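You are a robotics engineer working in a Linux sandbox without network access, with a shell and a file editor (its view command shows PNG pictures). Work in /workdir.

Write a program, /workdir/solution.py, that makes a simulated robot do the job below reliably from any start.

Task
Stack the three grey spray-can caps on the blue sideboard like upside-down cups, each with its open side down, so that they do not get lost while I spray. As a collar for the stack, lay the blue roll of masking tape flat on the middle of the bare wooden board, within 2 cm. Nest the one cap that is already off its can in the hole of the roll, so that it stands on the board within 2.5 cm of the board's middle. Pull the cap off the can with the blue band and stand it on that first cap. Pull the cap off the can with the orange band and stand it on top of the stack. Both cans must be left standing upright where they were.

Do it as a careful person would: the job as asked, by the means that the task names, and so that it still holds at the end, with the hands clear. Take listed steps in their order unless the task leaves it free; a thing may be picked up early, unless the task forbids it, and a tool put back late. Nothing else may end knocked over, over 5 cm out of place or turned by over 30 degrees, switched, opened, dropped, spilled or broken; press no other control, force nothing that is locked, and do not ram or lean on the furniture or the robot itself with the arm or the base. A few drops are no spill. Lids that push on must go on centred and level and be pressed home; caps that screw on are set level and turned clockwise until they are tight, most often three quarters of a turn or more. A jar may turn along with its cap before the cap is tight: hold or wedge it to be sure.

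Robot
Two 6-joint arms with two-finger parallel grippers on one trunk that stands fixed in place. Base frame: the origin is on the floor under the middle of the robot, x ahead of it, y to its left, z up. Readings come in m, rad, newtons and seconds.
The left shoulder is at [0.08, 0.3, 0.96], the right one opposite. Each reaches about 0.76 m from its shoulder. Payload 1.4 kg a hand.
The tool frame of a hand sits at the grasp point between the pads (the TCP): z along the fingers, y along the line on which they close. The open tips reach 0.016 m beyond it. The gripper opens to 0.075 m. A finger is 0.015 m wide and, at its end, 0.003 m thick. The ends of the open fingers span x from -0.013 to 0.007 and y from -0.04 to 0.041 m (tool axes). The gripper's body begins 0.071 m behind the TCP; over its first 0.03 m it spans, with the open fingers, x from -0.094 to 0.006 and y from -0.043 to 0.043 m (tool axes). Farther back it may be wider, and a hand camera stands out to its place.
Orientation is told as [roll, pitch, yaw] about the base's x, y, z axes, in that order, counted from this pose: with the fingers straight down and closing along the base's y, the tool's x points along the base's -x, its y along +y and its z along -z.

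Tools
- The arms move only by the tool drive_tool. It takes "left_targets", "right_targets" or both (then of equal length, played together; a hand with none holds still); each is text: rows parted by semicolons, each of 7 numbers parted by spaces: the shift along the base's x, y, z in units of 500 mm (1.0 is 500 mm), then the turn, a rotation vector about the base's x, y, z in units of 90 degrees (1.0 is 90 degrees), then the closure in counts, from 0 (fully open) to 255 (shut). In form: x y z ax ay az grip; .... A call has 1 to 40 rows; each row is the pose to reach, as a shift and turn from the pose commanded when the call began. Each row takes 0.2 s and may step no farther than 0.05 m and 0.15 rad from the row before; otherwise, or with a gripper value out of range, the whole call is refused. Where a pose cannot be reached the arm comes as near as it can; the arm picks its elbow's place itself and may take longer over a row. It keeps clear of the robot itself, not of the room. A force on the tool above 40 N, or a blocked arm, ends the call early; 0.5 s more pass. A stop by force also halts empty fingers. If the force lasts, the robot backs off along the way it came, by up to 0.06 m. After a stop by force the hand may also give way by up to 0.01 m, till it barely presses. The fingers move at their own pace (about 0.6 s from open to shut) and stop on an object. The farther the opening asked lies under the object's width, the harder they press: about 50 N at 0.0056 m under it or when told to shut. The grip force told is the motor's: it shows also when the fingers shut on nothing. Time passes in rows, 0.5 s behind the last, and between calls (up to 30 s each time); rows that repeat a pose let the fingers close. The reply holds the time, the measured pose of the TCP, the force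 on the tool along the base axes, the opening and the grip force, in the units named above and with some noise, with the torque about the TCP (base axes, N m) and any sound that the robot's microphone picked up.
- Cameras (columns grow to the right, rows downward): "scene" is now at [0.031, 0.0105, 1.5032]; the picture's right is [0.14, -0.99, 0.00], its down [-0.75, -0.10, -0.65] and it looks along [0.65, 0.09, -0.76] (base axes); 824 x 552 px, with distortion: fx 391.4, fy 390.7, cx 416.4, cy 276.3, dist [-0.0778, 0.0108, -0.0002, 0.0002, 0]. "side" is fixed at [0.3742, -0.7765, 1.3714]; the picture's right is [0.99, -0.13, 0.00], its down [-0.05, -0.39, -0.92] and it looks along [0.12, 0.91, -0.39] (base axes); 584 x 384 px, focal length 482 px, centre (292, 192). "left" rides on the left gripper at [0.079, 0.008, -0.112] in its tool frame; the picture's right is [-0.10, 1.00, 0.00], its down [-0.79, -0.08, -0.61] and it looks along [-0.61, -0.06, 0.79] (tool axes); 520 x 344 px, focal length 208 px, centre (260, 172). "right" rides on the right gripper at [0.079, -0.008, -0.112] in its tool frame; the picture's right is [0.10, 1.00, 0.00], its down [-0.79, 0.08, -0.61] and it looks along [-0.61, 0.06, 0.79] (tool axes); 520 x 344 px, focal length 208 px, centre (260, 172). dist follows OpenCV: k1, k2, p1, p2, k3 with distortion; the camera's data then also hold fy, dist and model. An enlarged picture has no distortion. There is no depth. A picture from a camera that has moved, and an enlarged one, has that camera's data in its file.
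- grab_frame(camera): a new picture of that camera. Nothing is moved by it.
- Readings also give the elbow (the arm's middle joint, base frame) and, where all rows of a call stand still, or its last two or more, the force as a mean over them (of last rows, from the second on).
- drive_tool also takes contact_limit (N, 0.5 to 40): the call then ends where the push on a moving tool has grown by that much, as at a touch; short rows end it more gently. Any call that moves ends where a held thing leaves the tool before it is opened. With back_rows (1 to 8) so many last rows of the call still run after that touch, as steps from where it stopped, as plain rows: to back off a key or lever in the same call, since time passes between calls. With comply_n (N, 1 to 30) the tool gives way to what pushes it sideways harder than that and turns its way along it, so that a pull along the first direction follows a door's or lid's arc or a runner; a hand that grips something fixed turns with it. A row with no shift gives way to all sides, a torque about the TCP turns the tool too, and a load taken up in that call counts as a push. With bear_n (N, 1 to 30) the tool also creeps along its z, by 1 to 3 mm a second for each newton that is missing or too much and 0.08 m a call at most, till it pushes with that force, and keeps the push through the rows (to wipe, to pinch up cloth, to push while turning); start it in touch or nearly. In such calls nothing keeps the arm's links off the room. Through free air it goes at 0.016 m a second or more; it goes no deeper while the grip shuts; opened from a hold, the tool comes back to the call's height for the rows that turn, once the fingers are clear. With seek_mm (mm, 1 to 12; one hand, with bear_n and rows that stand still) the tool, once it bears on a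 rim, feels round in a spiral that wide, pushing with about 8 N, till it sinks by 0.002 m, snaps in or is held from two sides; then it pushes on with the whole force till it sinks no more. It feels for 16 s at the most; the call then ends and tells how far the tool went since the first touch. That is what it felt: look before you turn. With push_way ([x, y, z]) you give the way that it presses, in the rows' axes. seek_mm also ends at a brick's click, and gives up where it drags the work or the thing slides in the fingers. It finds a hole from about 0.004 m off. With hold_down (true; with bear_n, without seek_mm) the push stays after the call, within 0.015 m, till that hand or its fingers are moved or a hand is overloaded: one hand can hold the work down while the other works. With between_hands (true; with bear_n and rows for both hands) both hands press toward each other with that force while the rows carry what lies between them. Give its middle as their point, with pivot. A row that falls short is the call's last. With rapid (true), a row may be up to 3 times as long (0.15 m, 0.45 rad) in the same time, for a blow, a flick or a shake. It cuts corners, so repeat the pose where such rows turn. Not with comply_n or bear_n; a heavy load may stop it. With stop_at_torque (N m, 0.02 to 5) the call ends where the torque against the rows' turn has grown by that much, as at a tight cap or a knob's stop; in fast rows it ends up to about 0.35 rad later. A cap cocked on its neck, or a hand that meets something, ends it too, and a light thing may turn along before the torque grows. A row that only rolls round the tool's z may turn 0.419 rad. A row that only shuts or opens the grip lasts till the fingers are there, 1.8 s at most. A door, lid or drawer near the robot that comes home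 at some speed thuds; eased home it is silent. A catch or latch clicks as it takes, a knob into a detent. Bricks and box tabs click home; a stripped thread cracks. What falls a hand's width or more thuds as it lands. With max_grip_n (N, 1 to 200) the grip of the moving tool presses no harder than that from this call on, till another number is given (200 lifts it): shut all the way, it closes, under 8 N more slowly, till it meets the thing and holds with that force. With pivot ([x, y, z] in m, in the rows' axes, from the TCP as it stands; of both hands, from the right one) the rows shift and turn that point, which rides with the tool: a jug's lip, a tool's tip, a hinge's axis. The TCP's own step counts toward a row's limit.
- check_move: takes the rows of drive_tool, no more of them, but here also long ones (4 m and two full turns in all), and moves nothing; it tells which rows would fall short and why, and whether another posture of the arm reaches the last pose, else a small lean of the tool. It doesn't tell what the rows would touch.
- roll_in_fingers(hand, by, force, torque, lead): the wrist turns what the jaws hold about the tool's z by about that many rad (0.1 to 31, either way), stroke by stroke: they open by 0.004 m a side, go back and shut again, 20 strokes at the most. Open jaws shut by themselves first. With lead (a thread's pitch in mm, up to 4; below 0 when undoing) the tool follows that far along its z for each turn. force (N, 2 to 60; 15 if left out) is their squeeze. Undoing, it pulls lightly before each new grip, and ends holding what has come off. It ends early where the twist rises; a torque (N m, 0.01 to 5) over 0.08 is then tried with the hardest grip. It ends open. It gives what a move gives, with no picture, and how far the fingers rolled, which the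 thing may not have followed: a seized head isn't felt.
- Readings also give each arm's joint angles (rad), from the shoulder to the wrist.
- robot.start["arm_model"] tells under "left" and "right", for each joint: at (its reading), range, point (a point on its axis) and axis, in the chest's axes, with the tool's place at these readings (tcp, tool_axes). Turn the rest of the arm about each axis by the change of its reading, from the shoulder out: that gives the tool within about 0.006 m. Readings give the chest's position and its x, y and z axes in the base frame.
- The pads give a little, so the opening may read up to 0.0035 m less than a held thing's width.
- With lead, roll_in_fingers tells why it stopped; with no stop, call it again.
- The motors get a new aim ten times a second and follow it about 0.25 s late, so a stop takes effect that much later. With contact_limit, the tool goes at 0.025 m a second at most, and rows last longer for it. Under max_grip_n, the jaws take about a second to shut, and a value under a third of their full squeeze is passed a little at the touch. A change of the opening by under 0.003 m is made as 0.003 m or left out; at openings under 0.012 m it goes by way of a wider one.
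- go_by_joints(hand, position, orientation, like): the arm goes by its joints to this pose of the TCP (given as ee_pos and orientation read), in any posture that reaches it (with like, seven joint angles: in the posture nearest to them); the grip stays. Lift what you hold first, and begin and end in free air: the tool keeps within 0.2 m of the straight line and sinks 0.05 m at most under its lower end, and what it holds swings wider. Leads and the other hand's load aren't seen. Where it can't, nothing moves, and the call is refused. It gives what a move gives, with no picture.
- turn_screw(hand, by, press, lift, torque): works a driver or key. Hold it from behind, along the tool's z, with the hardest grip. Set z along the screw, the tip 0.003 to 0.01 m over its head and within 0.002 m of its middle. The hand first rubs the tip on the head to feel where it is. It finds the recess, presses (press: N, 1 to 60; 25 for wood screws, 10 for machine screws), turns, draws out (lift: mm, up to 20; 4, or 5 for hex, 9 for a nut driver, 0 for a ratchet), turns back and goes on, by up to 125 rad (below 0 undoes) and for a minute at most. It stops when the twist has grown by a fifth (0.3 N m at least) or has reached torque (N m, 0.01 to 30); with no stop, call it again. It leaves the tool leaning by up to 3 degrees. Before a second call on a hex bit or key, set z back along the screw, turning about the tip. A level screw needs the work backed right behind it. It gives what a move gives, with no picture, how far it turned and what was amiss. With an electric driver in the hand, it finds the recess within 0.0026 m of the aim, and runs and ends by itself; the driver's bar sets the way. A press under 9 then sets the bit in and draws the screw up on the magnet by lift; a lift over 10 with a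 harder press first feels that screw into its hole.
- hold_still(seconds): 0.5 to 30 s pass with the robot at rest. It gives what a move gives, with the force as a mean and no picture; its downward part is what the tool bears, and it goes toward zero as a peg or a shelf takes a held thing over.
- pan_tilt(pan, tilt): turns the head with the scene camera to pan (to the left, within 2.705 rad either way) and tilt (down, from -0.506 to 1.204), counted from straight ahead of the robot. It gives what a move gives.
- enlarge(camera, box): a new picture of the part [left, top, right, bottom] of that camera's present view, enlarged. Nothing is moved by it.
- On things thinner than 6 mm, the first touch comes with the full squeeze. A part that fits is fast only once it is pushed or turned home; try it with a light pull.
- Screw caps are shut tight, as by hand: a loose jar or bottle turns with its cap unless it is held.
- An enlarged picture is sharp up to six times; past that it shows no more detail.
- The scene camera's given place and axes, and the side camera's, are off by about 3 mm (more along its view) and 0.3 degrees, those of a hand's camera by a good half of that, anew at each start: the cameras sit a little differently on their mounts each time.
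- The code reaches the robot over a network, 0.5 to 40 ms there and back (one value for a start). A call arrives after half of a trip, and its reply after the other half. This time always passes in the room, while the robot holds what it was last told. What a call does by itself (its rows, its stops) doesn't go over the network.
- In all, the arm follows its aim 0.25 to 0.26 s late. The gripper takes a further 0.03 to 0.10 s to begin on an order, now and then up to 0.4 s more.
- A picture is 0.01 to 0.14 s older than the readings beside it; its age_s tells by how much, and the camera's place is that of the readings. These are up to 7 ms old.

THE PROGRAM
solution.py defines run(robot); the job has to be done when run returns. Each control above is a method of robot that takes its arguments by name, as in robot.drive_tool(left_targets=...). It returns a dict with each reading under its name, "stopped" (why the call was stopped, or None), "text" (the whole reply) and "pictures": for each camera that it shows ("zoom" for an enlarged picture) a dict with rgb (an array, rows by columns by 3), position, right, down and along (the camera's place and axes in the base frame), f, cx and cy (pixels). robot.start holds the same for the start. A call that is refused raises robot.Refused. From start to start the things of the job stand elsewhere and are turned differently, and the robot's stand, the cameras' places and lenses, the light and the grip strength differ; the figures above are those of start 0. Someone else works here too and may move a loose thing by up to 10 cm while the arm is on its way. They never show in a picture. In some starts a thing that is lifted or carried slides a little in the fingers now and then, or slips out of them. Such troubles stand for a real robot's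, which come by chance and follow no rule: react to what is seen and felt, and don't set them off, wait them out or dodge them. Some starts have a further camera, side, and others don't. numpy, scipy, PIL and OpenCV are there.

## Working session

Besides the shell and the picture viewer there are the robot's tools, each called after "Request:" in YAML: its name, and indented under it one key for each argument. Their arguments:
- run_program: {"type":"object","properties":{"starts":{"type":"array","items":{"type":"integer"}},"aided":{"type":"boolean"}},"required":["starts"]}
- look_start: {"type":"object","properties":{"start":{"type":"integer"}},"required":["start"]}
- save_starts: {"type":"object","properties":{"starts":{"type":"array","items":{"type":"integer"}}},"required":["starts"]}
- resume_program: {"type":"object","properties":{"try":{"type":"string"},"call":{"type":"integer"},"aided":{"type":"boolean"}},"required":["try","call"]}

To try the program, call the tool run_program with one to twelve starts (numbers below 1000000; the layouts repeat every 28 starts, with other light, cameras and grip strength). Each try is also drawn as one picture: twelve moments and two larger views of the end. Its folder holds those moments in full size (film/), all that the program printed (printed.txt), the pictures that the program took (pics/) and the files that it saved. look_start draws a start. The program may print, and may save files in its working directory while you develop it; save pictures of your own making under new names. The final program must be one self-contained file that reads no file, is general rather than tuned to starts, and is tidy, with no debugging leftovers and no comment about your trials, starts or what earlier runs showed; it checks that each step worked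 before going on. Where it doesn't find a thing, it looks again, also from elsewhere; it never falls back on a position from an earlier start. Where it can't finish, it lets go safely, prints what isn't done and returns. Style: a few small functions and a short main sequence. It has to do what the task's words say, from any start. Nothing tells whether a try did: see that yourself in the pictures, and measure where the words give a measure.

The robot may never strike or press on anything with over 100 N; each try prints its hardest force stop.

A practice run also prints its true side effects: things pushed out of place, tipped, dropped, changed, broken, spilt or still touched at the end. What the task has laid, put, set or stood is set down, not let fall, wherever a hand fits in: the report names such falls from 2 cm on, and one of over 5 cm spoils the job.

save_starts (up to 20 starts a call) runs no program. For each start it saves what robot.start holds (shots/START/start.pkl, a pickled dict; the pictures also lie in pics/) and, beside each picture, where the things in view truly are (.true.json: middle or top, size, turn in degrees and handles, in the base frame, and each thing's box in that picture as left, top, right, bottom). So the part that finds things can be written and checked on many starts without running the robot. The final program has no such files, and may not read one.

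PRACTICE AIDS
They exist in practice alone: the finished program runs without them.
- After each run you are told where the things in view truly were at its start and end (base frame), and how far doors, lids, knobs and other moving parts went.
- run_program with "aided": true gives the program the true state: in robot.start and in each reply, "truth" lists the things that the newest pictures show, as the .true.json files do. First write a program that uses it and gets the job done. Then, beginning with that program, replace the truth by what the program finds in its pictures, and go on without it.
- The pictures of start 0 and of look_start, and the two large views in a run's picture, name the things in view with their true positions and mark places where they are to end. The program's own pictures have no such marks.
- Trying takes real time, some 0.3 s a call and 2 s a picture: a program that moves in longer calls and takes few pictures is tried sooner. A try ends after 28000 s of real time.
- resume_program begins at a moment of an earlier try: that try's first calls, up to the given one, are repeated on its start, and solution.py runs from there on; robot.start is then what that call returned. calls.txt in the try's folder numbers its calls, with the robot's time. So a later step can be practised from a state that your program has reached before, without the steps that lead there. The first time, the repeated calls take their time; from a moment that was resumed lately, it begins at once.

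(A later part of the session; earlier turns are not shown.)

```bash
cd /workdir; cat parts/c_survey.py parts/e_plan.py
```

```text
# ---------------------------------------------------------------- finding the things

# Colours as log(red / green) and log(blue / green) beyond those of the sideboard's top, and their spread.
COLOURS = {"top": (0, 0, 0.07), "grey": (0.18, -0.05, 0.06), "wood": (0.34, -0.36, 0.1),
           "blue": (-0.17, 0.45, 0.2), "orange": (0.75, -0.9, 0.3)}
ALONG_TOP = [[1, 0, 0], [0, 1, 0]]
SLIDING = [0.01, 0.01, 0.001, 1e-6, 1e-6, 1e-6]
TURNING = [0.01, 0.01, 0.001, 1e-6, 1e-6, 0.15]
TILTING = [0.01, 0.01, 0.001, 0.15, 0.15, 1e-6]
FREE = [0.02, 0.02, 0.02, 0.06, 0.06, 0.06]
UNTURNED = [0.02, 0.02, 0.02, 1e-6, 1e-6, 1e-6]


def colour_maps(view):
    log = np.log(cv2.GaussianBlur(view.rgb.astype(np.float32), (0, 0), 0.7) + 4)
    tone = np.dstack([log[..., 0] - log[..., 1], log[..., 2] - log[..., 1], log[..., 1]])
    middle = lattice(ALONG_TOP, [0.12, 0.3], [0.01, 0.01]) + [0.55, 0, TABLE]
    tone -= np.median(view.read(tone, view.project(middle)), 0)
    maps = {name: np.exp(-0.5 * (norm(tone[..., :2] - np.float32([a, b])) / spread) ** 2)
            for name, (a, b, spread) in COLOURS.items()}
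    maps["grey"] *= tone[..., 2] > -0.55
    maps["vivid"] = np.float32(abs(tone[..., 0] - COLOURS["grey"][0]) > 0.45)
    return maps


def front(radius, heights):
    """Points on the side of a round thing that faces the robot."""
    return np.vstack([ring(radius, z, 12)[4:9] for z in heights])


def rectangle(half, height):
    share = np.linspace(-1, 1, 5)
    return np.array([[*(half * corner), height] for s in share for corner in ((s, 1), (s, -1), (1, s), (-1, s))])


def probes_for(name):
    """Where a thing shows a colour, and where it does not: (points, colour, shown)."""
    if name == "board":
        return [(rectangle(BOARD_HALF - 0.008, BOARD_H), "wood", True),
                (rectangle(BOARD_HALF + 0.025, BOARD_H), "wood", False)]
    if name == "tape":
        return [(ring(0.049, TAPE_H, 16), "blue", True), (ring(0.025, TAPE_H, 8), "blue", False),
                (ring(0.08, TAPE_H, 12), "blue", False)]
    if name == "cap":
        return [(np.vstack([ring(0.024, CAP_H, 8), front(CAP_R, [0.012, 0.03])]), "grey", True),
                (ring(0.065, CAP_H / 2, 12), "grey", False)]
    return [(front(CAP_R, [CAN_RIM - 0.006]), name, True), (front(CAP_R, [CAN_RIM + 0.012]), name, False),
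            (front(0.028, [0.01, 0.05, 0.09]), "top", False), (front(0.05, [0]), "top", True)]


def is_propped(thing):
    return thing.R[2, 2] < np.cos(0.1)


class World:
    """What the head camera has shown of the things on the sideboard."""

    def __init__(self, robot):
        self.robot = robot
        self.board = self.tape = self.front = self.lost = None
        self.cans, self.capped, self.stack, self.loose, self.clutter = {}, {}, [], [], []
        self.homes, self.lay_bys, self.has_bearings, self.attempt = {}, {}, False, 0

    def glance(self):
        """A new picture of the whole top."""
        pan, tilt = [(0, 0.9), (0.25, 0.8), (-0.25, 1.0)][self.attempt % 3]
        self.robot.pan_tilt(pan=pan, tilt=tilt)
        self.view = View(self.robot.grab_frame(camera="scene"))
        self.maps = colour_maps(self.view)
        self.unexplained = (self.maps["top"] < 0.1).astype(np.uint8)

    def close_up(self, shape, pose):
        pixels = self.view.project(pose.apply(shape.hull))
        width = min(max(1.5 * np.ptp(pixels[:, 0]), 2.2 * np.ptp(pixels[:, 1]), 190), self.view.size[0])
        half = np.array([width / 2, width / 3])
        middle = np.clip((pixels.min(0) + pixels.max(0)) / 2, half, self.view.size - half)
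        return View(self.robot.enlarge(camera="scene", box=[int(v) for v in np.r_[middle - half, middle + half]]))

    def ground(self, places):
        """The given places, set on the sideboard or on the board."""
        places = flat(places) + TABLE * UP
        if self.board is not None:
            on_board = (abs((places - self.board.p) @ self.board.R)[..., :2] < BOARD_HALF).all(-1)
            places = places + on_board[..., None] * BOARD_H * UP
        return places

    def candidates(self, name, count=4):
        """The poses at which the picture's colours suit a thing best."""
        step, yaws = (0.01, np.arange(0, np.pi, 0.13)) if name == "board" else (0.005, [0])
        places = lattice(ALONG_TOP, [0.26, 0.55], [step, step]) + [0.55, 0, TABLE]
        places = places if name == "board" else self.ground(places)
        score = np.ones((len(places), len(yaws)))
        for i, yaw in enumerate(yaws):
            for points, colour, shown in probes_for(name):
                pixels = self.view.project(places[:, None] + points @ turn(yaw * UP).T)
                share = self.view.read(self.maps[colour], pixels).mean(1)
                score[:, i] *= share if shown else 1 - share
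        for _ in range(count):
            i, j = np.unravel_index(score.argmax(), score.shape)
            if score[i, j] < 0.12:
                return
            score[norm(places - places[i]) < 0.04] = 0
            yield Pose(places[i], turn(yaws[j] * UP))

    def can_shape(self, name):
        return CAN if self.capped[name] else BARE_CAN

    def bodies(self):
        known = [(TAPE, self.tape)] if self.tape else []
        known += [(self.can_shape(name), can) for name, can in self.cans.items()]
        return known + [(CAP, cap) for cap in self.stack + self.loose]

    def remove(self, thing):
        """Notes that a hand has taken up the roll or a cap."""
        self.stack, self.loose = ([cap for cap in caps if cap is not thing] for caps in (self.stack, self.loose))
        self.tape = None if thing is self.tape else self.tape

    def screen(self, view, shape, pose):
        """Leaves out of a view what other things hide of a thing."""
        for other, place in self.bodies():
            apart = shape is BOARD or norm(flat(place.p - pose.p)) > 0.025
            if apart or (shape.collar is None and (shape is TAPE) != (other is TAPE)):
                view.screen_by(other, place)

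    def measure(self, shape, guess, doubt=SLIDING, view=None):
        """Fits a thing in an enlarged picture; its lowest point stays at the height guessed."""
        view = view or self.close_up(shape, guess)
        view.screens = []
        self.screen(view, shape, guess)
        pose, match = fit(view, shape, guess, doubt, lattice(ALONG_TOP, [0.026, 0.02], [0.001, 0.001]))
        ray = pose.p + shape.middle - view.camera.p
        return pose + ray * (shape.bottom(guess) - shape.bottom(pose)) / ray[2], match

    def erase(self, shape, pose):
        """Takes the colours of a thing that is accounted for out of the search."""
        rest = 1 - self.view.silhouette(pose.apply(shape.hull))
        for colour in ("grey", "blue", "orange"):
            self.maps[colour] *= rest
        self.unexplained &= rest

    def find_board(self):
        for guess in [self.board] * bool(self.board) + list(self.candidates("board")):
            view, fits = self.close_up(BOARD, guess), []
            for yaw in (0, 0.07, -0.07, 0.14, -0.14):
                fits.append(self.measure(BOARD, guess * Pose(R=turn(yaw * UP)), TURNING, view))
                if fits[-1][1] > 0.8:
                    break
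            board, match = best_fit(fits)
            if match > 0.6:
                self.board = board
                return
        raise Trouble("the board was not found")

    def find_tape(self):
        """The roll lies flat or, if it has fallen on an edge, propped on that."""
        for guess in list(self.candidates("tape")) + [self.tape] * bool(self.tape):
            view = self.close_up(TAPE, guess)
            fits = [self.measure(TAPE, guess, view=view)]
            if fits[0][1] < 0.8 and not self.stack:
                for lean in ring(0.22, 0, 6):
                    propped = Pose(flat(guess.p) + (TABLE + TAPE_R * norm(lean)) * UP, turn(lean))
                    tape, match = self.measure(TAPE, propped, TILTING, view)
                    fits.append((tape, match - 0.12 if is_propped(tape) else 0))
            tape, match = best_fit(fits)
            if match > 0.55:
                self.tape = tape
                return
        raise Trouble("the roll was not found")

    def find_can(self, name):
        self.cans.pop(name, None)
        for guess in self.candidates(name):
            view = self.close_up(CAN, guess)
            can, match = self.measure(CAN_BODY, guess, view=view)
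            if match > 0.5:
                cap, match = self.measure(CAP, can + CAN_RIM * UP, view=view)
                self.capped[name] = match > 0.6
                self.cans[name] = cap + -CAN_RIM * UP if self.capped[name] else can
                return self.erase(self.can_shape(name), can)
        raise Trouble(f"the can with the {name} band was not found")

    def find_stack(self):
        """The caps that stand in the roll, from the lowest up; only the top cap shows its whole outline."""
        self.stack, best = [], 0
        view = self.close_up(CAN, self.tape)
        tops = [self.measure(CAP_TOP, self.tape + level * CAP_H * UP, view=view) for level in range(3)]
        for level, (top, match) in enumerate(tops):
            grey = self.view.read(self.maps["grey"], self.view.project(top.apply(ring(0.015, CAP_H, 12)))).mean()
            centred = norm(flat(top.p - self.tape.p)) < 0.012 + 0.008 * level
            if centred and grey > 0.15 and match > max(0.42 if level else 0.72, best - 0.1):
                self.stack, best = [top + below * CAP_H * UP for below in range(-level, 1)], match
        self.erase(TAPE, self.tape)
        for cap in self.stack:
            self.erase(CAP, cap)

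    def find_cap(self):
        for guess in self.candidates("cap"):
            cap, match = self.measure(CAP, guess)
            if match > 0.55:
                self.erase(CAP, cap)
                return cap
        raise Trouble("not all caps were found")

    def find_loose(self):
        """The caps that are neither stacked nor on a can; their greys darken in the order of the stack."""
        self.loose = []
        while len(self.stack) + len(self.loose) + sum(self.capped.values()) < 3:
            self.loose.append(self.find_cap())
        self.loose.sort(key=lambda cap: -self.view.lightness(cap.apply(ring(0.015, CAP_H, 12))))

    def find_clutter(self):
        """Posts for whatever else is there: coloured things as high as the picture allows, plain patches flat."""
        self.erase(BOARD, self.board)
        self.front = min(thing.p[0] for thing in [self.tape, *self.loose, *self.cans.values()])
        places = lattice(ALONG_TOP, [0.24, 0.54], [0.03, 0.03]) + [0.54, 0, TABLE]
        places = places[(places[:, 0] > self.front - 0.03) & (places[:, 0] < self.board.p[0])]
        column = np.arange(0.005, 0.17, 0.015)[:, None] * UP
        solid = cv2.morphologyEx(self.unexplained, cv2.MORPH_OPEN, np.ones((5, 5), np.uint8))
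        pixels = self.view.project(places[:, None] + column)
        filled = np.cumprod(self.view.read(solid, pixels), 1)
        vivid = (filled * self.view.read(self.maps["vivid"], pixels)).max(1) > 0.5
        heights = np.where(vivid, 0.015 * filled.sum(1), 0.02 * filled[:, 0])
        self.clutter = [(*place[:2], 0.02, TABLE + height) for place, height in zip(places, heights) if height > 0]

    def survey(self):
        """Finds all things anew; one that a can may be hiding is noted as lost, and the search goes on."""
        def search(*finders):
            try:
                for find in finders:
                    find()
            except Trouble as trouble:
                self.lost = self.lost or trouble

        self.glance()
        self.lost = None
        search(self.find_board)
        search(self.find_tape, self.find_stack)
        for name in ("orange", "blue"):
            self.find_can(name)
        search(self.find_loose)
        if not self.lost and not self.clutter:
            self.find_clutter()

    def is_bare(self, places, radius):
        """Whether the head camera has shown nothing but the sideboard's top round these places."""
        return self.view.read(self.maps["top"], self.view.project(places[:, None] + ring(radius, 0, 16))).min(1) > 0.1

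    def posts(self, without=()):
        """All things as upright cylinders (x, y, radius, top), but for those that stand at the given poses."""
        posts = [shape.post(pose.p)[0] for shape, pose in self.bodies()
                 if not any(norm(pose.p - other.p) < 1e-6 for other in without)]
        tiles = self.board.apply(lattice(ALONG_TOP, [0.06, 0.03], [0.06, 0.03]))
        return np.array(posts + [(*tile[:2], 0.042, TABLE + BOARD_H) for tile in tiles] + self.clutter)


# ---------------------------------------------------------------- planning

def level_pose(numbers):
    """Tool poses from rows of x, y, z, yaw and tilt."""
    return Pose(numbers[..., :3], tool_axes(numbers[..., 3], numbers[..., 4]))


def level_numbers(pose):
    ahead = np.cross(pose.R[:, 1], UP)
    return np.r_[pose.p, np.arctan2(ahead[1], ahead[0]), np.arctan2(pose.R[:, 2] @ ahead, -pose.R[2, 2])]


def heading(arm, place):
    return np.arctan2(*(place - shoulder_axis(arm.side))[1::-1])


def backed(pose, back, up):
    """The tool pose, drawn back level along its fingers and lifted."""
    return pose + (up * UP - back * np.cross(pose.R[..., 1], UP))


def crowding(gap):
    """The cost of passing something this closely."""
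    return 30 * np.maximum(0.03 - gap, 0) + 200 * np.maximum(0.012 - gap, 0) + 1000 * np.maximum(-gap, 0)


def straining(slack):
    return 20 * np.maximum(0.05 - slack, 0) + 150 * np.maximum(0.028 - slack, 0) + 2000 * np.maximum(0.012 - slack, 0)


def pose_cost(arm, tool, posts, other=None, own=None):
    """How bad tool poses are for reach and room; own are posts that only the fingers may touch."""
    centres, radii, slack = arm.balls(tool)
    body, body_radii = centres[..., :-2 * len(FINGER), :], radii[:-2 * len(FINGER)]
    gaps = [gap_to_posts(centres, radii, posts), 3 * (body[..., 2] - body_radii - TABLE).min(-1)]
    if other is not None:
        gaps.append(gap_to_balls(centres, radii, *other))
    if own is not None:
        gaps.append(gap_to_posts(body, body_radii, own) + 0.012)
    return sum(map(crowding, gaps)) + straining(slack)


class Site:
    """A place at which a hand takes or leaves a thing, with the cost of each tilt and its best yaw."""

    def __init__(self, arm, grip, foot, posts, own=None, other=None, facing=None, leeway=60, stages=None, R=np.eye(3)):
        self.grip, self.foot, self.place = grip, foot, Pose(foot, R)
        turns = np.radians(np.arange(-leeway, leeway + 1, 5))
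        yaws = turns + (heading(arm, foot) if facing is None else facing)
        tool = self.place * grip.pose(yaws, grip.tilts[:, None])
        cost = np.maximum.reduce([pose_cost(arm, backed(tool, *stage), posts, other, own)
                                  for stage in [(0, 0), *(stages or grip.stages)]])
        cost += 0.4 * abs(turns - (0, 0, 0.45, -0.45)[arm.world.attempt % 4])
        self.costs, self.yaws = cost.min(1), yaws[cost.argmin(1)]

    def pose(self, choice):
        return self.place * self.grip.pose(self.yaws[choice], self.grip.tilts[choice])


def cheapest(plans):
    return min(plans, key=lambda plan: plan[0])


def agree_on(*sites):
    """The cost and the tool poses of the one tilt that suits all sites best."""
    grip = sites[0].grip
    costs = sum(site.costs for site in sites) + 0.5 * abs(grip.tilts - grip.best_tilt)
    return costs.min(), [site.pose(costs.argmin()) for site in sites]


class Grip:
    """How a thing is held: the TCP's height over its foot and its offset from its axis, and the way in."""

    def __init__(self, height, tilts, best_tilt, stages, aside=0.0, back=0.0, force=200, width=OPEN, shut=0.0,
                 holds=(0.05, 0.07)):
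        self.height, self.aside, self.back, self.stages = height, aside, back, stages
        self.tilts, self.best_tilt = np.radians(np.arange(tilts[0], tilts[1] + 1, 2)), np.radians(best_tilt)
        self.force, self.width, self.shut, self.holds = force, width, shut, holds

    def pose(self, yaw, tilt):
        R = tool_axes(yaw, tilt)
        return backed(Pose(self.aside * R[..., 1], R), self.back, self.height)


def passage_cost(arm, numbers):
    """How bad it is to pass through poses, for the arm and for what it holds."""
    tool, posts = level_pose(numbers), arm.world.posts()
    cost = pose_cost(arm, tool, posts, arm.other.balls(arm.other.pose)[:2]) + crowding(tool.p[..., 2] - TABLE - 0.02)
    if arm.held:
        load = (tool * arm.held_at).apply(ring(arm.held.radius - 0.01, 0.01, 8))
        cost += crowding(gap_to_posts(load, 0.012, posts)) + crowding(load[..., 2].min(-1) - TABLE - 0.005)
    return cost


def improve_stops(arm, stops, random):
    """Shifts the stops between the ends of a way at random, as long as that makes it better."""
    spread = np.array([0.08, 0.08, 0.08, 0.25, 0 if arm.held else 0.15])
    for scale in (1, 1, 0.6, 0.4, 0.25, 0.15):
        ways = np.repeat(stops[None], 60, 0)
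        ways[1:, 1:-1] += scale * spread * random.normal(size=(59, 2, 5)) * (random.random((59, 2, 5)) < 0.6)
        legs = np.diff(ways, axis=1)
        cost = passage_cost(arm, ways[:, :-1, None] + np.c_[0.125:1:8j] * legs[:, :, None])
        stops = ways[(norm(legs * [1, 1, 1, 0.15, 0.15]) * (1 + 10 * cost.mean(2))).sum(1).argmin()]
    return stops


def route(arm, goal, random=np.random.default_rng(0)):
    """Tool poses that lead to the goal round all things and the other arm."""
    start, end = level_numbers(arm.pose), level_numbers(goal)
    for height, share in [(0, 0.25), (0.15, 0.1), (0.06, 0.25), (0.25, 0), (0, 0.33)]:
        stops = start + np.c_[[0, share, 1 - share, 1]] * (end - start)
        stops[1:3, 2] = np.maximum(stops[1:3, 2], min(start[2], end[2]) + height)
        stops = improve_stops(arm, stops, random)
        numbers = np.vstack([np.linspace(a, b, int(norm((b - a) * [1, 1, 1, 0.25, 0.25]) / 0.024) + 1, endpoint=False)
                             for a, b in zip(stops, stops[1:])] + [end])
        cost = passage_cost(arm, numbers)
        if cost.max() < max(cost[0], min(cost[-1], 10)) + 1.2:
            return list(level_pose(numbers[1:-1])) + [goal]
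    raise Trouble(f"there is no clear way for the {arm.name} arm")


def travel(arm, goal, step=0.03):
    """Takes the hand elsewhere, where its camera's last sight no longer holds."""
    arm.correction = Pose()
    arm.follow(route(arm, goal), step)
```

```bash
cd /workdir; cat parts/d_arm.py
```

```text
# ---------------------------------------------------------------- the arms

UPPER_ARM, FOREARM = 0.264, 0.2522
LINK_RADII = [0.045, 0.045, 0.05, 0.038, 0.034, 0.035, 0.036, 0.038, 0.04, 0.042]
FINGER = [(-0.006, 0.012, -0.059, 0.016), (-0.032, 0.012, -0.059, 0.016), (-0.058, 0.012, -0.059, 0.016),
          (-0.082, 0.012, -0.06, 0.016), (-0.003, 0.008, -0.032, 0.012), (-0.028, 0.008, -0.034, 0.012),
          (-0.001, 0.003, -0.01, 0.009), (-0.017, 0.003, -0.01, 0.009), (-0.002, 0, 0.008, 0.009)]
FLIP = np.diag([-1.0, 1, -1])
JOINT_DOUBT = np.array([0.015, 0.035, 0.035, 0.04, 0.04, 0.04])


def shoulder_axis(side):
    return np.array([0.06, 0.3 * side, 0.96])


def hand_balls(side, opening):
    """Balls (x, y, z, radius) in tool axes that cover, first, the camera, then the wrist and, last, the fingers."""
    balls = [(0.086, 0.009 * side, -0.122, 0.016), (-0.1, 0, -0.165, 0.04)]
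    balls += [(x, 0.1 * x * side, -0.127, 0.008) for x in (0.008, 0.032, 0.056)]
    balls += [(-0.044, 0, z, 0.032) for z in (-0.115, -0.145, -0.175, -0.205)]
    balls += [(x, y, -0.085, 0.02) for x in (-0.012, -0.044, -0.076) for y in (-0.03, 0, 0.03)]
    return np.array(balls + [(x, way * (opening / 2 + y), z, r) for way in (-1, 1) for x, y, z, r in FINGER])


class Posture:
    """An arm at tool poses: its joints' angles, a point on each axis, these axes, and the reach that is left (m)."""

    def __init__(self, side, tool):
        x, y, z = (tool.R[..., i] for i in range(3))
        cross = tool.p - 0.0445 * x - 0.1655 * z
        out = unit(flat(cross - shoulder_axis(side)))
        across = np.cross(UP, out)
        link = unit(z - dot(z, across) * across)
        swivel = np.cross(across, link)
        shoulder, wrist = shoulder_axis(side) + 0.02 * out, cross - 0.0746 * link
        span = norm(wrist - shoulder)[..., None]

        def lean(v):
            return np.arctan2(dot(v, out), v[..., 2:])

        def corner(a, b, opposite):
            return np.arccos(np.clip((a ** 2 + b ** 2 - opposite ** 2) / (2 * a * b), -1, 1))

        rise = lean(wrist - shoulder) - corner(span, UPPER_ARM, FOREARM)
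        bend = np.pi + 0.24 - corner(UPPER_ARM, FOREARM, span)
        pitch = lean(link) % (2 * np.pi) - rise - bend
        aside, roll = -np.arcsin(dot(z, across)), -np.arctan2(dot(swivel, y), dot(swivel, x))
        elbow = shoulder + UPPER_ARM * (np.sin(rise) * out + np.cos(rise) * UP)
        spare = [1.536 + rise, 3.054 - bend, 1.536 - abs(pitch), 1.53 - abs(aside), 2.06 - abs(roll)]
        self.angles = np.concatenate([np.arctan2(out[..., 1:2], out[..., :1]), rise, bend, pitch, aside, roll], -1)
        self.points = np.stack([shoulder - 0.02 * out, shoulder, elbow, wrist, cross, cross], -2)
        self.axes = np.stack([UP + 0 * z, across, across, across, swivel, z], -2)
        self.slack = np.minimum(UPPER_ARM + FOREARM - span, 0.1 * np.minimum.reduce(spare))[..., 0]


def gap_to_posts(centres, radii, posts):
    centres, posts = centres.astype(np.float32)[..., None], posts.astype(np.float32).T
    aside = np.hypot(centres[..., 0, :] - posts[0], centres[..., 1, :] - posts[1]) - posts[2]
    above = centres[..., 2, :] - posts[3]
    gap = np.hypot(np.maximum(aside, 0), np.maximum(above, 0)) + np.minimum(np.maximum(aside, above), 0)
    return (gap.min(-1) - radii).min(-1)


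def gap_to_balls(centres, radii, others, other_radii):
    squares = dot(centres, centres) + dot(others, others).T - 2 * centres @ others.T
    return ((np.sqrt(np.maximum(squares, 0)) - other_radii).min(-1) - radii).min(-1)


class Arm:
    """One arm. Its true pose is its reading, corrected by its joints' offsets and by its camera's last sight."""

    def __init__(self, robot, world, name):
        self.robot, self.world, self.name, self.side = robot, world, name, 1 if name == "left" else -1
        self.other = None
        self.note(robot.start)
        self.forget()
        self.command, self.width, self.mount = self.reading, OPEN, np.zeros(3)
        self.held = self.held_at = self.way = None

    def forget(self):
        self.offsets, self.certainty, self.correction = np.zeros(6), np.diag(JOINT_DOUBT ** -2), Pose()

    def note(self, reply):
        R = Rotation.from_euler("xyz", reply[self.name + "_orientation"]).as_matrix() @ FLIP
        self.reading, self.opening = Pose(reply[self.name + "_ee_pos"], R), reply[self.name + "_opening"]
        self.joints, self.steered = reply[self.name + "_joint angles"], np.zeros((2, 6))

    def bent(self, tool, offsets):
        """The tool pose after small turns of the joints."""
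        arm = Posture(self.side, tool)
        turns = offsets[:, None] * arm.axes
        return Pose(tool.p + np.cross(turns, tool.p[..., None, :] - arm.points).sum(-2), turn(turns.sum(-2)) @ tool.R)

    @property
    def pose(self):
        return self.bent(self.reading, self.offsets) * self.correction

    def read_as(self, tool):
        """The reading at which the tool truly has this pose."""
        return self.bent(tool * self.correction.inverse(), -self.offsets)

    def balls(self, tool):
        """Balls that cover the arm at the given tool poses, and the reach that is left there."""
        arm = Posture(self.side, self.read_as(tool))
        shoulder, elbow, wrist = (arm.points[..., i:i + 1, :] for i in (1, 2, 3))
        hand = hand_balls(self.side, self.width if self.held is None else self.opening)
        centres = [shoulder + np.c_[[0.53, 0.76, 1]] * (elbow - shoulder),
                   wrist + np.c_[0:0.95:7j] * (elbow - wrist), tool.apply(hand[:, :3])]
        off_trunk = (centres[2][..., 0, ::2] - [0.17, 0.98]).max(-1)
        return np.concatenate(centres, -2), np.r_[LINK_RADII, hand[:, 3]], np.minimum(arm.slack, off_trunk)

    def unstretched(self, command):
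        """The command, drawn back where it would straighten the elbow."""
        shoulder, wrist = Posture(self.side, command).points[[1, 3]]
        return command + unit(shoulder - wrist) * max(norm(wrist - shoulder) + 0.006 - UPPER_ARM - FOREARM, 0)

    def rows_to(self, commands, step):
        rows = [self.command]
        for command in map(self.unstretched, commands):
            way = max(norm(command.p - rows[-1].p), norm(rotvec(command.R @ rows[-1].R.T)) / 4)
            count = max(int(np.ceil(way / step)), 1)
            rows += list(rows[-1].toward(command, np.arange(1, count + 1) / count))
        return rows[1:]

    def row_text(self, row):
        numbers = np.r_[(row.p - self.command.p) / 0.5, rotvec(row.R @ self.command.R.T) / (np.pi / 2)]
        return " ".join(f"{v:.5f}" for v in numbers) + f" {round(255 * (1 - self.width / OPEN))}"

    def follow(self, poses, step=0.03):
        """Moves the tool through the given true poses; the lead that bears a can grows with the reach."""
        lead = self.reading.inverse() * self.command if self.held in CANS else Pose()
        reach = [norm(flat(pose.p - shoulder_axis(self.side))) for pose in [self.pose, *poses]]
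        leads = Pose().toward(lead, np.divide(reach[1:], reach[0]))
        drive({self: self.rows_to([self.read_as(pose) * lead for pose, lead in zip(poses, leads)], step)})
        if norm(self.miss(poses[-1])[0]) > 0.04:
            self.give_up()

    def give_up(self):
        """Takes the command back to where the arm has got to."""
        here, angles = self.reading, Rotation.from_matrix(self.reading.R @ FLIP).as_euler("xyz")
        try:
            self.note(self.robot.go_by_joints(hand=self.name, position=here.p.tolist(), orientation=angles.tolist(),
                                              like=list(self.joints)))
            self.command = here
        except self.robot.Refused:
            drive({self: self.rows_to([here], 0.02)})
        raise Trouble(f"the {self.name} arm did not get there")

    def shift(self, by, twist=np.zeros(3)):
        drive({self: self.rows_to([Pose(self.command.p + by, turn(twist) @ self.command.R)], 0.012)})

    def steer(self, by, twist):
        """Leads the command on by the least turns of the joints; a joint that has stuck is led further."""
        arm, (angles, asked) = Posture(self.side, self.reading), self.steered
        effect = np.c_[np.cross(arm.axes, self.reading.p - arm.points) / 0.001, arm.axes / 0.015]
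        turns = np.linalg.solve(effect @ effect.T + np.eye(6) / 0.02 ** 2, effect @ np.r_[by / 0.001, twist / 0.015])
        stuck = ((arm.angles - angles) * asked < 0.3 * asked ** 2) & (asked * turns > 0)
        drive({self: self.rows_to([self.bent(self.command, turns + stuck * np.clip(2 * turns, -0.004, 0.004))], 0.02)})
        self.steered = arm.angles, turns

    def miss(self, pose):
        """The shift and the turn that are still wanting to a pose."""
        return pose.p - self.pose.p, rotvec(pose.R @ self.pose.R.T)

    def settle(self, pose, tolerance):
        """Goes to a pose and leads the command on until the soft joints have followed."""
        for count in range(12):
            miss, twist = self.miss(pose)
            if norm(miss) < tolerance and norm(twist) < 0.025:
                return
            if norm(self.command.p - self.reading.p) > 0.04:
                break
            (self.shift if count == 0 and norm(miss) > 0.014 else self.steer)(miss, twist)
        if norm(self.miss(pose)[0]) > 0.008:
            self.give_up()

    def touch_down(self, pose, seen=False):
        """Sinks to a pose; unless the ground there was seen, it goes on until the load stands by itself."""
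        stalled, start, rest = 0, self.pose.p[2], None
        for _ in range(60):
            before, (miss, twist) = self.pose.p[2], self.miss(pose)
            if seen and -miss[2] < 0.002:
                return
            self.steer(flat(miss) - (0.002 if seen and -miss[2] < 0.007 else 0.003) * UP, twist)
            stalled = stalled + 1 if before - self.pose.p[2] < 0.0007 else 0
            push = self.reading.p[2] - self.command.p[2]
            if not (stalled and rest):
                rest = self.command if push > 0 else None
            near = -miss[2] < (0.004 if start - before > 0.003 else 0.001)
            if rest and ((stalled >= 2 and (near or push > 0.02)) or push > 0.035):
                return drive({self: self.rows_to([rest], 0.012)})
        raise Trouble(f"the {self.name} hand found nothing to stand its load on")

    def grip(self, width, force=200):
        self.width = width
        drive({self: [self.command]}, max_grip_n=force)

    def calibrate(self):
        """Finds how the camera sits on its mount from where it shows the open fingers."""
        view = View(self.robot.grab_frame(camera=self.name), self.reading.inverse())
        seen, match = fit(view, FINGERS, Pose(), [0.003] * 3 + [1e-6] * 3,
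                          lattice(np.eye(3), [0.005] * 3, [0.001] * 3))
        if match > 0.7:
            self.mount = -seen.p

    def view(self):
        view = View(self.robot.grab_frame(camera=self.name), self.pose * Pose(self.mount) * self.reading.inverse())
        tool, half = self.pose, self.opening / 2
        view.screen(tool.apply(np.array(list(product((-0.094, 0.01), (-0.05, 0.05), (-0.06, -0.1))))))
        for way in (-1, 1):
            finger = [(0.01, 0, 0.017), (-0.01, 0, 0.017), (0.01, 0.005, 0.017), (0.011, 0, -0.07),
                      (-0.06, 0, -0.06), (0.011, 0.028, -0.07), (0.011, 0.028, -0.05), (-0.06, 0.028, -0.06)]
            view.screen(tool.apply((np.array(finger) + [0, half, 0]) * [1, way, 1]),
                        lambda points, way=way: way * (points - tool.p) @ tool.R[:, 1] > half + 0.002)
        return view

    def spot(self, view, shape, guess, span, doubt=FREE):
        ray = unit(guess.p + shape.middle - view.camera.p)
        across = unit(np.cross(ray, view.camera.R[:, 1]))
        grain = 0.009 * norm(guess.p + shape.middle - view.camera.p)
        shifts = lattice([across, np.cross(ray, across), ray], [span, span, 0.8 * span], [grain, grain, 4 * grain])
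        return fit(view, shape, guess, doubt, shifts)

    def look_at(self, shape, pose, span):
        """Where a standing thing seems to be from this hand; a can shows too little of itself to tell its lean."""
        view = self.view()
        self.world.screen(view, shape, pose)
        if self.held:
            view.screen((self.pose * self.held_at).apply(self.held.hull))
        tall = shape.height > 2 * CAP_H
        seen, match = self.spot(view, shape, pose, span, UNTURNED if tall else FREE)
        if match < 0.55:
            match = fit(view, shape, seen, FREE)[1]
        if match < 0.55 or norm(seen.p - pose.p) > 1.5 * span or (tall and abs(seen.p - pose.p)[2] > 0.013):
            raise Trouble(f"the {self.name} hand does not see the thing where it was")
        return seen

    def learn(self, shape, pose):
        """Improves the joints' offsets by a look at a thing that stands at a known place."""
        seen = self.look_at(shape, pose, 0.045)
        arm = Posture(self.side, self.reading)
        noise = np.array([0.004, 0.004, 0.004, 0.017, 0.017])
        effect = np.c_[np.cross(arm.axes, seen.p - arm.points), np.cross(arm.axes, UP)[:, :2]] / noise
        self.certainty += effect @ effect.T
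        error = np.r_[pose.p - seen.p, (pose.R - seen.R)[:2, 2]]
        self.offsets += np.linalg.solve(self.certainty, effect @ (error / noise))

    def sight(self, shape, pose, span=0.012):
        """Corrects the arm's pose by a thing that stands at a known place; returns how far the tool was off."""
        seen, before = self.look_at(shape, pose, span), self.pose
        true = Pose(pose.p, swing(seen.R[:, 2], pose.R[:, 2])) * Pose(-seen.p) * before
        self.correction = self.correction * before.inverse() * true
        return norm(true.p - before.p)

    def check_hold(self):
        """Measures how the held cap or roll lies in the fingers."""
        shape = self.held
        if shape is CAP:
            across, squeeze = self.held_at.R[1], min(self.opening + 0.0004 - 2 * CAP_R, 0) / (2 * CAP_R)
            shape = Shape(CAP.hull + squeeze * dot(CAP.hull, across) * across)
        view, fits = self.view(), []
        for pivot in (0, 0.25, -0.25, 0.5, -0.5):
            fits.append(self.spot(view, shape, self.pose * Pose(R=turn(np.array([0, pivot, 0]))) * self.held_at, 0.012))
            if fits[-1][1] > 0.65:
                break
        seen, match = best_fit(fits)
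        if match < 0.55:
            raise Trouble(f"the {self.name} hand does not see what it holds")
        self.held_at = self.pose.inverse() * seen


def drive(moves, **options):
    """Plays rows of commanded poses for one arm or both."""
    arm = next(iter(moves))
    count = max(map(len, moves.values()))
    for first in range(0, count, 40):
        rows = {one: (rows + rows[-1:] * count)[first:min(first + 40, count)] for one, rows in moves.items()}
        reply = arm.robot.drive_tool(**{one.name + "_targets": "; ".join(map(one.row_text, rows[one])) for one in rows},
                                     **options)
        leads = {one: one.reading.inverse() * one.command for one in rows}
        short = "out of reach" in reply["text"]
        for one in (arm, arm.other):
            one.note(reply)
            if "commanded pose is now the measured" in reply["text"]:
                one.command = one.reading
            elif one in rows:
                one.command = one.reading * leads[one] if short or reply["stopped"] else rows[one][-1]
        if reply["stopped"]:
            raise Trouble(reply["stopped"])
        if short:
            return
```

```bash
cd /workdir; cat parts/f_job.py
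```

```text
# ---------------------------------------------------------------- handling things

TAPE_GRIPS = [Grip(0.023, (30, 70), 45, [(0.015, 0.055), (0, 0.026)], aside=way * 0.047, force=30, width=0.042,
                   holds=(0.012, 0.03)) for way in (1, -1)]
LOOSE_GRIP = Grip(0.045, (46, 66), 56, [(0.06, 0.04), (0.03, 0.012)], back=0.003, force=15)
PULL_GRIP = Grip(0.036, (44, 76), 54, [(0.07, 0.015), (0.035, 0.003)], back=0.003)
CAN_GRIP = Grip(0.11, (82, 88), 86, [(0.075, 0.02), (0.04, 0.005)], shut=0.058, holds=(0.061, 0.07))
HOVER = Grip(0.13, (40, 60), 50, [], back=0.06)


def park_pose(arm):
    place = np.array([0.3, 0.42 * arm.side, 1.08])
    return Pose(place, tool_axes(heading(arm, place), 1.05))


def unfold(arms):
    """Lifts both hands from between the things and takes them out of the head camera's way."""
    drive({arm: arm.rows_to([Pose([*arm.pose.p[:2], 1.07], tool_axes(0, 0.6)), park_pose(arm)], 0.025) for arm in arms})
    for arm in arms:
        arm.calibrate()


def park(arm):
    if norm(arm.pose.p - park_pose(arm).p) > 0.05:
        travel(arm, park_pose(arm))


def take_bearings(arms, world):
    """Learns the offsets of the joints from looks at the roll and the board in several postures."""
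    tape, board = world.tape, world.board
    for arm in arms:
        arm.forget()
        for shape, thing, lean in [(TAPE, tape, 0), (TAPE, tape, -0.8), (TAPE, tape, 0.6), (BOARD, board, 0)]:
            facing = heading(arm, thing.p) + lean * arm.side
            cost, (tool,) = agree_on(Site(arm, HOVER, thing.p, world.posts(), facing=facing, leeway=20 if lean else 40))
            if cost < 0.8 or not arm.offsets.any():
                travel(arm, tool)
                arm.learn(shape, thing)
        park(arm)
    world.survey()
    if world.lost or max(norm(world.tape.p - tape.p), norm(world.board.p - board.p)) > 0.008:
        raise Trouble("the roll or the board has moved meanwhile")
    world.has_bearings = True


def approach(arm, tool, shape, thing):
    """Goes to a pose short of a thing and sees from there where it truly is."""
    travel(arm, tool)
    if arm.held:
        arm.check_hold()
    arm.sight(shape, thing, 0.025)


def shut_on(arm, shape, thing, grip, tool):
    """Steers the fingers round a thing by the hand's camera and shuts them."""
    arm.width = grip.width
    approach(arm, backed(tool, *grip.stages[0]), shape, thing)
    arm.way = grip
    for stage in [*grip.stages[1:], (0, 0)]:
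        for _ in range(3):
            arm.settle(backed(tool, *stage), 0.0015)
            if (grip is CAN_GRIP and not any(stage)) or arm.sight(shape, thing) < 0.002:
                break
    arm.grip(grip.shut, grip.force)
    if not grip.holds[0] < arm.opening < grip.holds[1]:
        raise Trouble("the fingers did not shut on the thing")


def lift(arm, height):
    goal = arm.pose + height * UP
    for _ in range(8):
        if arm.miss(goal)[0][2] > 0.005:
            arm.shift(*arm.miss(goal))


def take(arm, shape, thing, grip, tool):
    """Picks up a cap or the roll."""
    shut_on(arm, shape, thing, grip, tool)
    arm.held, arm.held_at = shape, arm.pose.inverse() * thing
    arm.check_hold()
    arm.world.remove(thing)
    lift(arm, 0.035)
    arm.check_hold()


def righting(arm, tool):
    """The turn from a tool pose that makes the held thing upright."""
    return rotvec(swing(tool.R @ arm.held_at.R[:, 2], UP))


def tool_for(arm, foot, tool, most=0.15, lean=0):
    """The pose near the given one in which the held thing stands at a place, righted by a limited turn."""
    R = turn(-lean * tool.R[:, 1]) @ turn(clipped(righting(arm, tool), most)) @ tool.R
    load = Pose(R=R) * arm.held_at
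    return Pose(foot - flat(load.p) - arm.held.bottom(load) * UP, R)


def aim(arm, foot, tool):
    """The pose in which the held thing stands at a place: upright or, where reach is short, leaning back a little."""
    if norm(righting(arm, tool)) > 0.2:
        raise Trouble(f"the thing has turned in the {arm.name} hand")
    slack = arm.balls(tool_for(arm, foot, tool))[2]
    return tool_for(arm, foot, tool, lean=0 if arm.held in CANS else np.clip(4 * (0.025 - slack), 0, 0.09))


def let_go(arm):
    """Opens the fingers and draws them back the way they came."""
    grip, arm.held, arm.way = arm.way, None, None
    arm.grip(grip.width)
    raised = arm.reading + 0.008 * UP
    drive({arm: arm.rows_to([raised, backed(raised, *grip.stages[0])], 0.008)})


def free_spots(world, posts, radius):
    """Places on the open middle of the sideboard, where both hands can work."""
    spots = lattice(ALONG_TOP, [0.04, 0.2], [0.04, 0.04]) + [max(world.front, 0.4) + 0.04, 0, TABLE]
    gaps = gap_to_posts(spots[:, None], radius, posts)
    return spots[gaps >= min(0.03, gaps.max())]


def put_aside(arm):
    """Stands the held cap or roll on a free spot from which either hand can take it."""
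    world, grip, posts = arm.world, arm.way, arm.world.posts()
    leaning = 8 * abs(grip.tilts - level_numbers(tool_for(arm, UP, arm.pose, np.pi))[4])
    site = min((Site(arm, grip, spot, posts) for spot in free_spots(world, posts, arm.held.radius)),
               key=lambda site: (site.costs + leaning).min() + abs(site.foot[1])
               + sum(Site(one, LOOSE_GRIP, site.foot, posts).costs.min() for one in (arm, arm.other)))
    tool = site.pose((site.costs + leaning).argmin())
    travel(arm, tool_for(arm, site.foot + 0.035 * UP, tool, 0.06), 0.02)
    with suppress(Trouble):
        arm.check_hold()
    arm.touch_down(tool_for(arm, site.foot, tool, 0.06))
    if arm.held is CAP:
        world.loose.append(Pose(site.foot))
    else:
        world.tape = Pose(site.foot)
    let_go(arm)


# ---------------------------------------------------------------- the cans

def can_site(arm, foot, posts, **how):
    return Site(arm, CAN_GRIP, foot, posts, CAN.post(foot), **how)


def burden(arm, *places):
    """The cost of bearing a can as far out as these places; it counts for more after a setback."""
    reach = max(norm(flat(place - shoulder_axis(arm.side))) for place in places)
    return 7 * (1 + arm.world.attempt) * reach + 60 * max(reach - 0.57, 0)


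def take_can(arm, name, tool):
    can = arm.world.cans[name]
    shut_on(arm, CAN_TOP if arm.world.capped[name] else BARE_TOP, can, CAN_GRIP, tool)
    arm.held, arm.held_at = arm.world.can_shape(name), arm.pose.inverse() * can
    arm.world.homes.setdefault(name, can)


def stand_can(arm):
    """Stands the held can where it is."""
    arm.touch_down(tool_for(arm, arm.world.ground((arm.pose * arm.held_at).p), arm.pose, 0))


def carry_can(arm, name, foot, tool):
    """Carries the held can low over the top, stands it at a place and keeps it in the fingers."""
    def check_height(most):
        if (arm.pose * arm.held_at).p[2] > TABLE + most:
            raise Trouble("the can has slid in the fingers")

    del arm.world.cans[name]
    try:
        lift(arm, 0.022)
        check_height(0.045)
        arm.follow(route(arm, aim(arm, foot + 0.026 * UP, tool)), 0.015)
        arm.touch_down(aim(arm, foot, tool))
        check_height(0.018)
    finally:
        arm.world.cans[name] = Pose(flat((arm.pose * arm.held_at).p) + TABLE * UP)


def move_can(arms, world, name, place):
    can = world.cans[name]
    posts = world.posts(without=[can])
    plans = {arm: agree_on(can_site(arm, can.p, posts), can_site(arm, place.p, posts)) for arm in arms}
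    arm = min(arms, key=lambda arm: plans[arm][0] + burden(arm, can.p, place.p))
    pick, put = plans[arm][1]
    take_can(arm, name, pick)
    carry_can(arm, name, place.p, put)
    let_go(arm)


def make_room(arm, tools):
    """Stands a can aside for a while if the arm would brush it in one of these poses; tells whether it did."""
    world, arms = arm.world, (arm, arm.other)
    centres, radii = (np.concatenate(part) for part in zip(*(arm.balls(tool)[:2] for tool in tools)))
    for name, can in world.cans.items():
        if gap_to_posts(centres, radii, world.can_shape(name).post(can.p)) < 0.006:
            posts = world.posts(without=[can])
            spots = lattice(ALONG_TOP, [0.09, 0.15], [0.03, 0.03]) + can.p
            spots = spots[world.is_bare(spots, 0.05) & (abs(spots[:, 1]) > 0.2)]
            if len(spots):
                nearer = min(arms, key=lambda one: burden(one, can.p))
                spot = min(spots, key=lambda spot: crowding(gap_to_posts(centres, radii, CAN.post(spot)) - 0.04)
                           + 3 * norm(spot - can.p) + can_site(nearer, spot, posts).costs.min())
                world.lay_bys[name] = Pose(spot)
                move_can(arms, world, name, Pose(spot))
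                return True
    return False


# ---------------------------------------------------------------- the roll and the stack

def lay_tape(arms, world):
    tape, goal = world.tape, world.board.p + BOARD_H * UP
    posts = world.posts(without=[tape])
    _, (pick, put), arm, grip = cheapest(
        (*agree_on(Site(arm, grip, tape.p, posts), Site(arm, grip, goal, posts[posts[:, 3] > goal[2]])), arm, grip)
        for arm in arms for grip in TAPE_GRIPS)
    if make_room(arm, [pick, put]):
        return
    goal[0] -= np.clip(0.05 - arm.balls(put)[2], 0, 0.01)
    take(arm, TAPE, tape, grip, pick)
    approach(arm, backed(aim(arm, goal, put), 0.03, 0.04), BOARD, world.board)
    arm.settle(aim(arm, goal + 0.016 * UP, put), 0.003)
    arm.check_hold()
    arm.sight(BOARD, world.board)
    arm.touch_down(aim(arm, goal, put))
    world.tape = Pose(goal)
    let_go(arm)


def stack_site(arm, grip):
    world = arm.world
    foot = world.stack[-1].p + CAP_H * UP if world.stack else world.tape.p
    return Site(arm, grip, foot, world.posts(without=world.stack + world.loose + [world.tape]))


def stack_cap(arm, put):
    """Stands the held cap in the roll or on the top cap."""
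    world = arm.world
    under = world.stack[-1] if world.stack else world.tape
    base = Shape(CAP.hull, collar=world.tape.p - under.p) if world.stack else TAPE
    rim = under.p + base.height * UP
    foot = rim if world.stack else under.p
    approach(arm, backed(aim(arm, rim, put), 0.075, 0.03), base, under)
    for gap, tolerance in [(0.022, 0.006), (0.012 if world.stack else 0.007, 0.002)]:
        for _ in range(5):
            arm.settle(aim(arm, rim + gap * UP, put), 0.6 * tolerance)
            arm.check_hold()
            arm.sight(base, under)
            if norm(arm.miss(aim(arm, rim + gap * UP, put))[0]) < tolerance:
                break
    arm.touch_down(aim(arm, foot, put), seen=True)
    world.stack.append(Pose(foot))
    let_go(arm)


def stack_loose_cap(arms, world):
    cap = world.loose[0]
    posts = world.posts(without=[cap])
    _, (pick, put), arm = cheapest((*agree_on(Site(arm, LOOSE_GRIP, cap.p, posts), stack_site(arm, LOOSE_GRIP)), arm)
                                   for arm in arms)
    if make_room(arm, [pick, put]):
        return
    take(arm, CAP, cap, LOOSE_GRIP, pick)
    stack_cap(arm, put)


def clear_away(arms, world):
    """Takes the top cap, or else the roll, from where it cannot stay to a free spot."""
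    shape, thing, grips = (CAP, world.stack[-1], [LOOSE_GRIP]) if world.stack else (TAPE, world.tape, TAPE_GRIPS)
    posts = world.posts(without=world.stack + [world.tape])
    _, (pick,), arm, grip = cheapest((*agree_on(Site(arm, grip, thing.p, posts, R=thing.R)), arm, grip)
                                     for arm in arms for grip in grips)
    take(arm, shape, thing, grip, pick)
    put_aside(arm)


# ---------------------------------------------------------------- pulling the caps off

def plan_pull(holder, can, berth):
    """Cost, holder, work spot, the holder's poses at can, spot and berth, and the puller's at cap and stack."""
    puller, posts = holder.other, holder.world.posts(without=[can])
    here, back = (can_site(holder, place.p, posts) for place in (can, berth))
    stack = stack_site(puller, PULL_GRIP)
    detour = 1 + min(stack_site(arm, LOOSE_GRIP).costs.min() for arm in (holder, puller))
    direct = stack.costs.min() < detour
    extra = (0 if direct else detour) + burden(holder, can.p, berth.p)
    least = (here.costs + back.costs).min() + (stack.costs.min() if direct else 0)
    spots, best = free_spots(holder.world, posts, CAP_R), (np.inf,)
    remote = extra + 4 * abs(spots[:, 1]) + norm(spots - can.p)
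    for i, yaw in product(remote.argsort(), -holder.side * np.radians([80, 65, 95])):
        there = can_site(holder, spots[i], posts, facing=yaw, leeway=0, stages=[(0, 0.03)])
        cost, holding = agree_on(here, there, back)
        if remote[i] + max(cost, least) + 0.3 < best[0]:
            cap = Site(puller, PULL_GRIP, spots[i] + CAN_RIM * UP, posts, other=holder.balls(holding[1])[:2],
                       facing=yaw + holder.side * np.pi, leeway=35, stages=[*PULL_GRIP.stages, (0, 0.07)])
            more, (pull, put) = agree_on(cap, stack if direct else cap)
            plan = remote[i] + cost + more, holder, spots[i], *holding, pull, put if direct else None
            best = cheapest([best, plan])
    return best


def pull_apart(holder, puller):
    """Draws the cap up ever harder, at last in tugs, while the other hand keeps the can down; both stay level."""
    starts = {arm: arm.pose for arm in (holder, puller)}
    rests = {arm: arm.command for arm in (holder, puller)}

    def parted():
        return holder.miss(starts[holder])[0][2] - puller.miss(starts[puller])[0][2] > 0.022

    def strained(arm, by):
        miss, twist = arm.miss(starts[arm])
        by = 0.5 * flat(miss) + (by + min(miss[2], 0) * (arm is holder)) * UP
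        return [Pose(arm.command.p + by, turn(0.7 * twist) @ arm.command.R)]

    with suppress(Trouble, holder.robot.Refused):
        for _ in range(20):
            if not parted() and norm(puller.command.p - puller.reading.p) < 0.05:
                drive({holder: strained(holder, -0.0045), puller: strained(puller, 0.007)})
        for more in (0.4, 0.8, 1.2, 1.6, 2.0, 2.4):
            if not parted():
                shares = 1 + more * np.array([0.25, 0.5, 0.75, 1, 1, 0.75, 0.5, 0.25, 0])
                drive({arm: list(arm.reading.toward(arm.command, shares)) for arm in starts})
    done = parted()
    if done:
        rests[puller] = puller.read_as(starts[puller] + max(0.06, puller.pose.p[2] - starts[puller].p[2]) * UP)
    drive({arm: arm.rows_to([rest], 0.015) for arm, rest in rests.items()})
    if not done:
        raise Trouble("the cap does not come off")


def uncap(arms, world, name):
    can = world.cans[name]
    berth = world.lay_bys.get(name, world.homes.get(name, can))
    _, holder, spot, pick, hold, back, pull, put = cheapest(plan_pull(arm, can, berth) for arm in arms)
    puller = holder.other
    take_can(holder, name, pick)
    carry_can(holder, name, spot, hold)
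    can = world.cans[name]
    shut_on(puller, CAN_TOP, can, PULL_GRIP, pull + (can.p - spot))
    puller.held_at = puller.pose.inverse() * (can + CAN_RIM * UP)
    pull_apart(holder, puller)
    world.capped[name], holder.held, puller.held = False, BARE_CAN, CAP
    puller.check_hold()
    aside = max(can.p, berth.p, key=lambda place: place[1] * puller.side) + [0, 0.13 * puller.side, 0.26]
    travel(puller, Pose(aside, tool_axes(heading(puller, aside), level_numbers(pull)[4])))
    carry_can(holder, name, berth.p, back)
    let_go(holder)
    park(holder)
    if put is None:
        put_aside(puller)
    else:
        stack_cap(puller, put)


# ---------------------------------------------------------------- the job

def next_step(arms, world):
    """The first part of the job that is not done, and what does it."""
    for name, home in world.homes.items():
        berth = home if len(world.stack) == 3 else world.lay_bys.get(name, home)
        due = not world.capped[name] or (world.lost and world.attempt > 1)
        if due and norm(world.cans[name].p - berth.p) > 0.02:
            return f"the can with the {name} band is not back in its place", lambda: move_can(arms, world, name, berth)
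    if world.lost:
        raise world.lost
    if not world.has_bearings:
        return "the hands have not found their bearings", lambda: take_bearings(arms, world)
    if norm(flat(world.tape.p - world.board.p)) > (0.018 if world.stack else 0.014) or is_propped(world.tape):
        step = clear_away if world.stack or is_propped(world.tape) else lay_tape
        return "the roll is not flat on the board's middle", lambda: step(arms, world)
    if world.loose:
        return "a loose cap is not stacked", lambda: stack_loose_cap(arms, world)
    for name in ("blue", "orange"):
        if world.capped[name]:
            return f"the can with the {name} band still has its cap", lambda: uncap(arms, world, name)
    return None, None


def free_hands(arms):
    """Puts down whatever the hands still hold and takes them clear."""
    for arm in arms:
        if arm.way and (not arm.held or arm.opening < arm.way.holds[0]):
            let_go(arm)
    for arm in arms:
        if arm.held in CANS:
            stand_can(arm)
            let_go(arm)
    for arm in sorted(arms, key=lambda arm: arm.held is not None):
        if arm.held:
            arm.shift(0.03 * UP)
            put_aside(arm)
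        park(arm)


def run(robot):
    world = World(robot)
    arms = left, right = Arm(robot, world, "left"), Arm(robot, world, "right")
    left.other, right.other = right, left
    wanting = "the things were not found"
    for _ in range(40):
        try:
            free_hands(arms) if world.board else unfold(arms)
            world.survey()
            wanting, step = next_step(arms, world)
            if step is None:
                return print("The caps are stacked in the roll and both cans are in their places.")
            step()
            world.attempt = 0
        except (Trouble, robot.Refused) as trouble:
            print(f"Setback: {trouble}.")
            world.attempt += 1
            if world.attempt > 8:
                break
    with suppress(Trouble, robot.Refused):
        free_hands(arms)
    print(f"The job is not done: {wanting}.")
```

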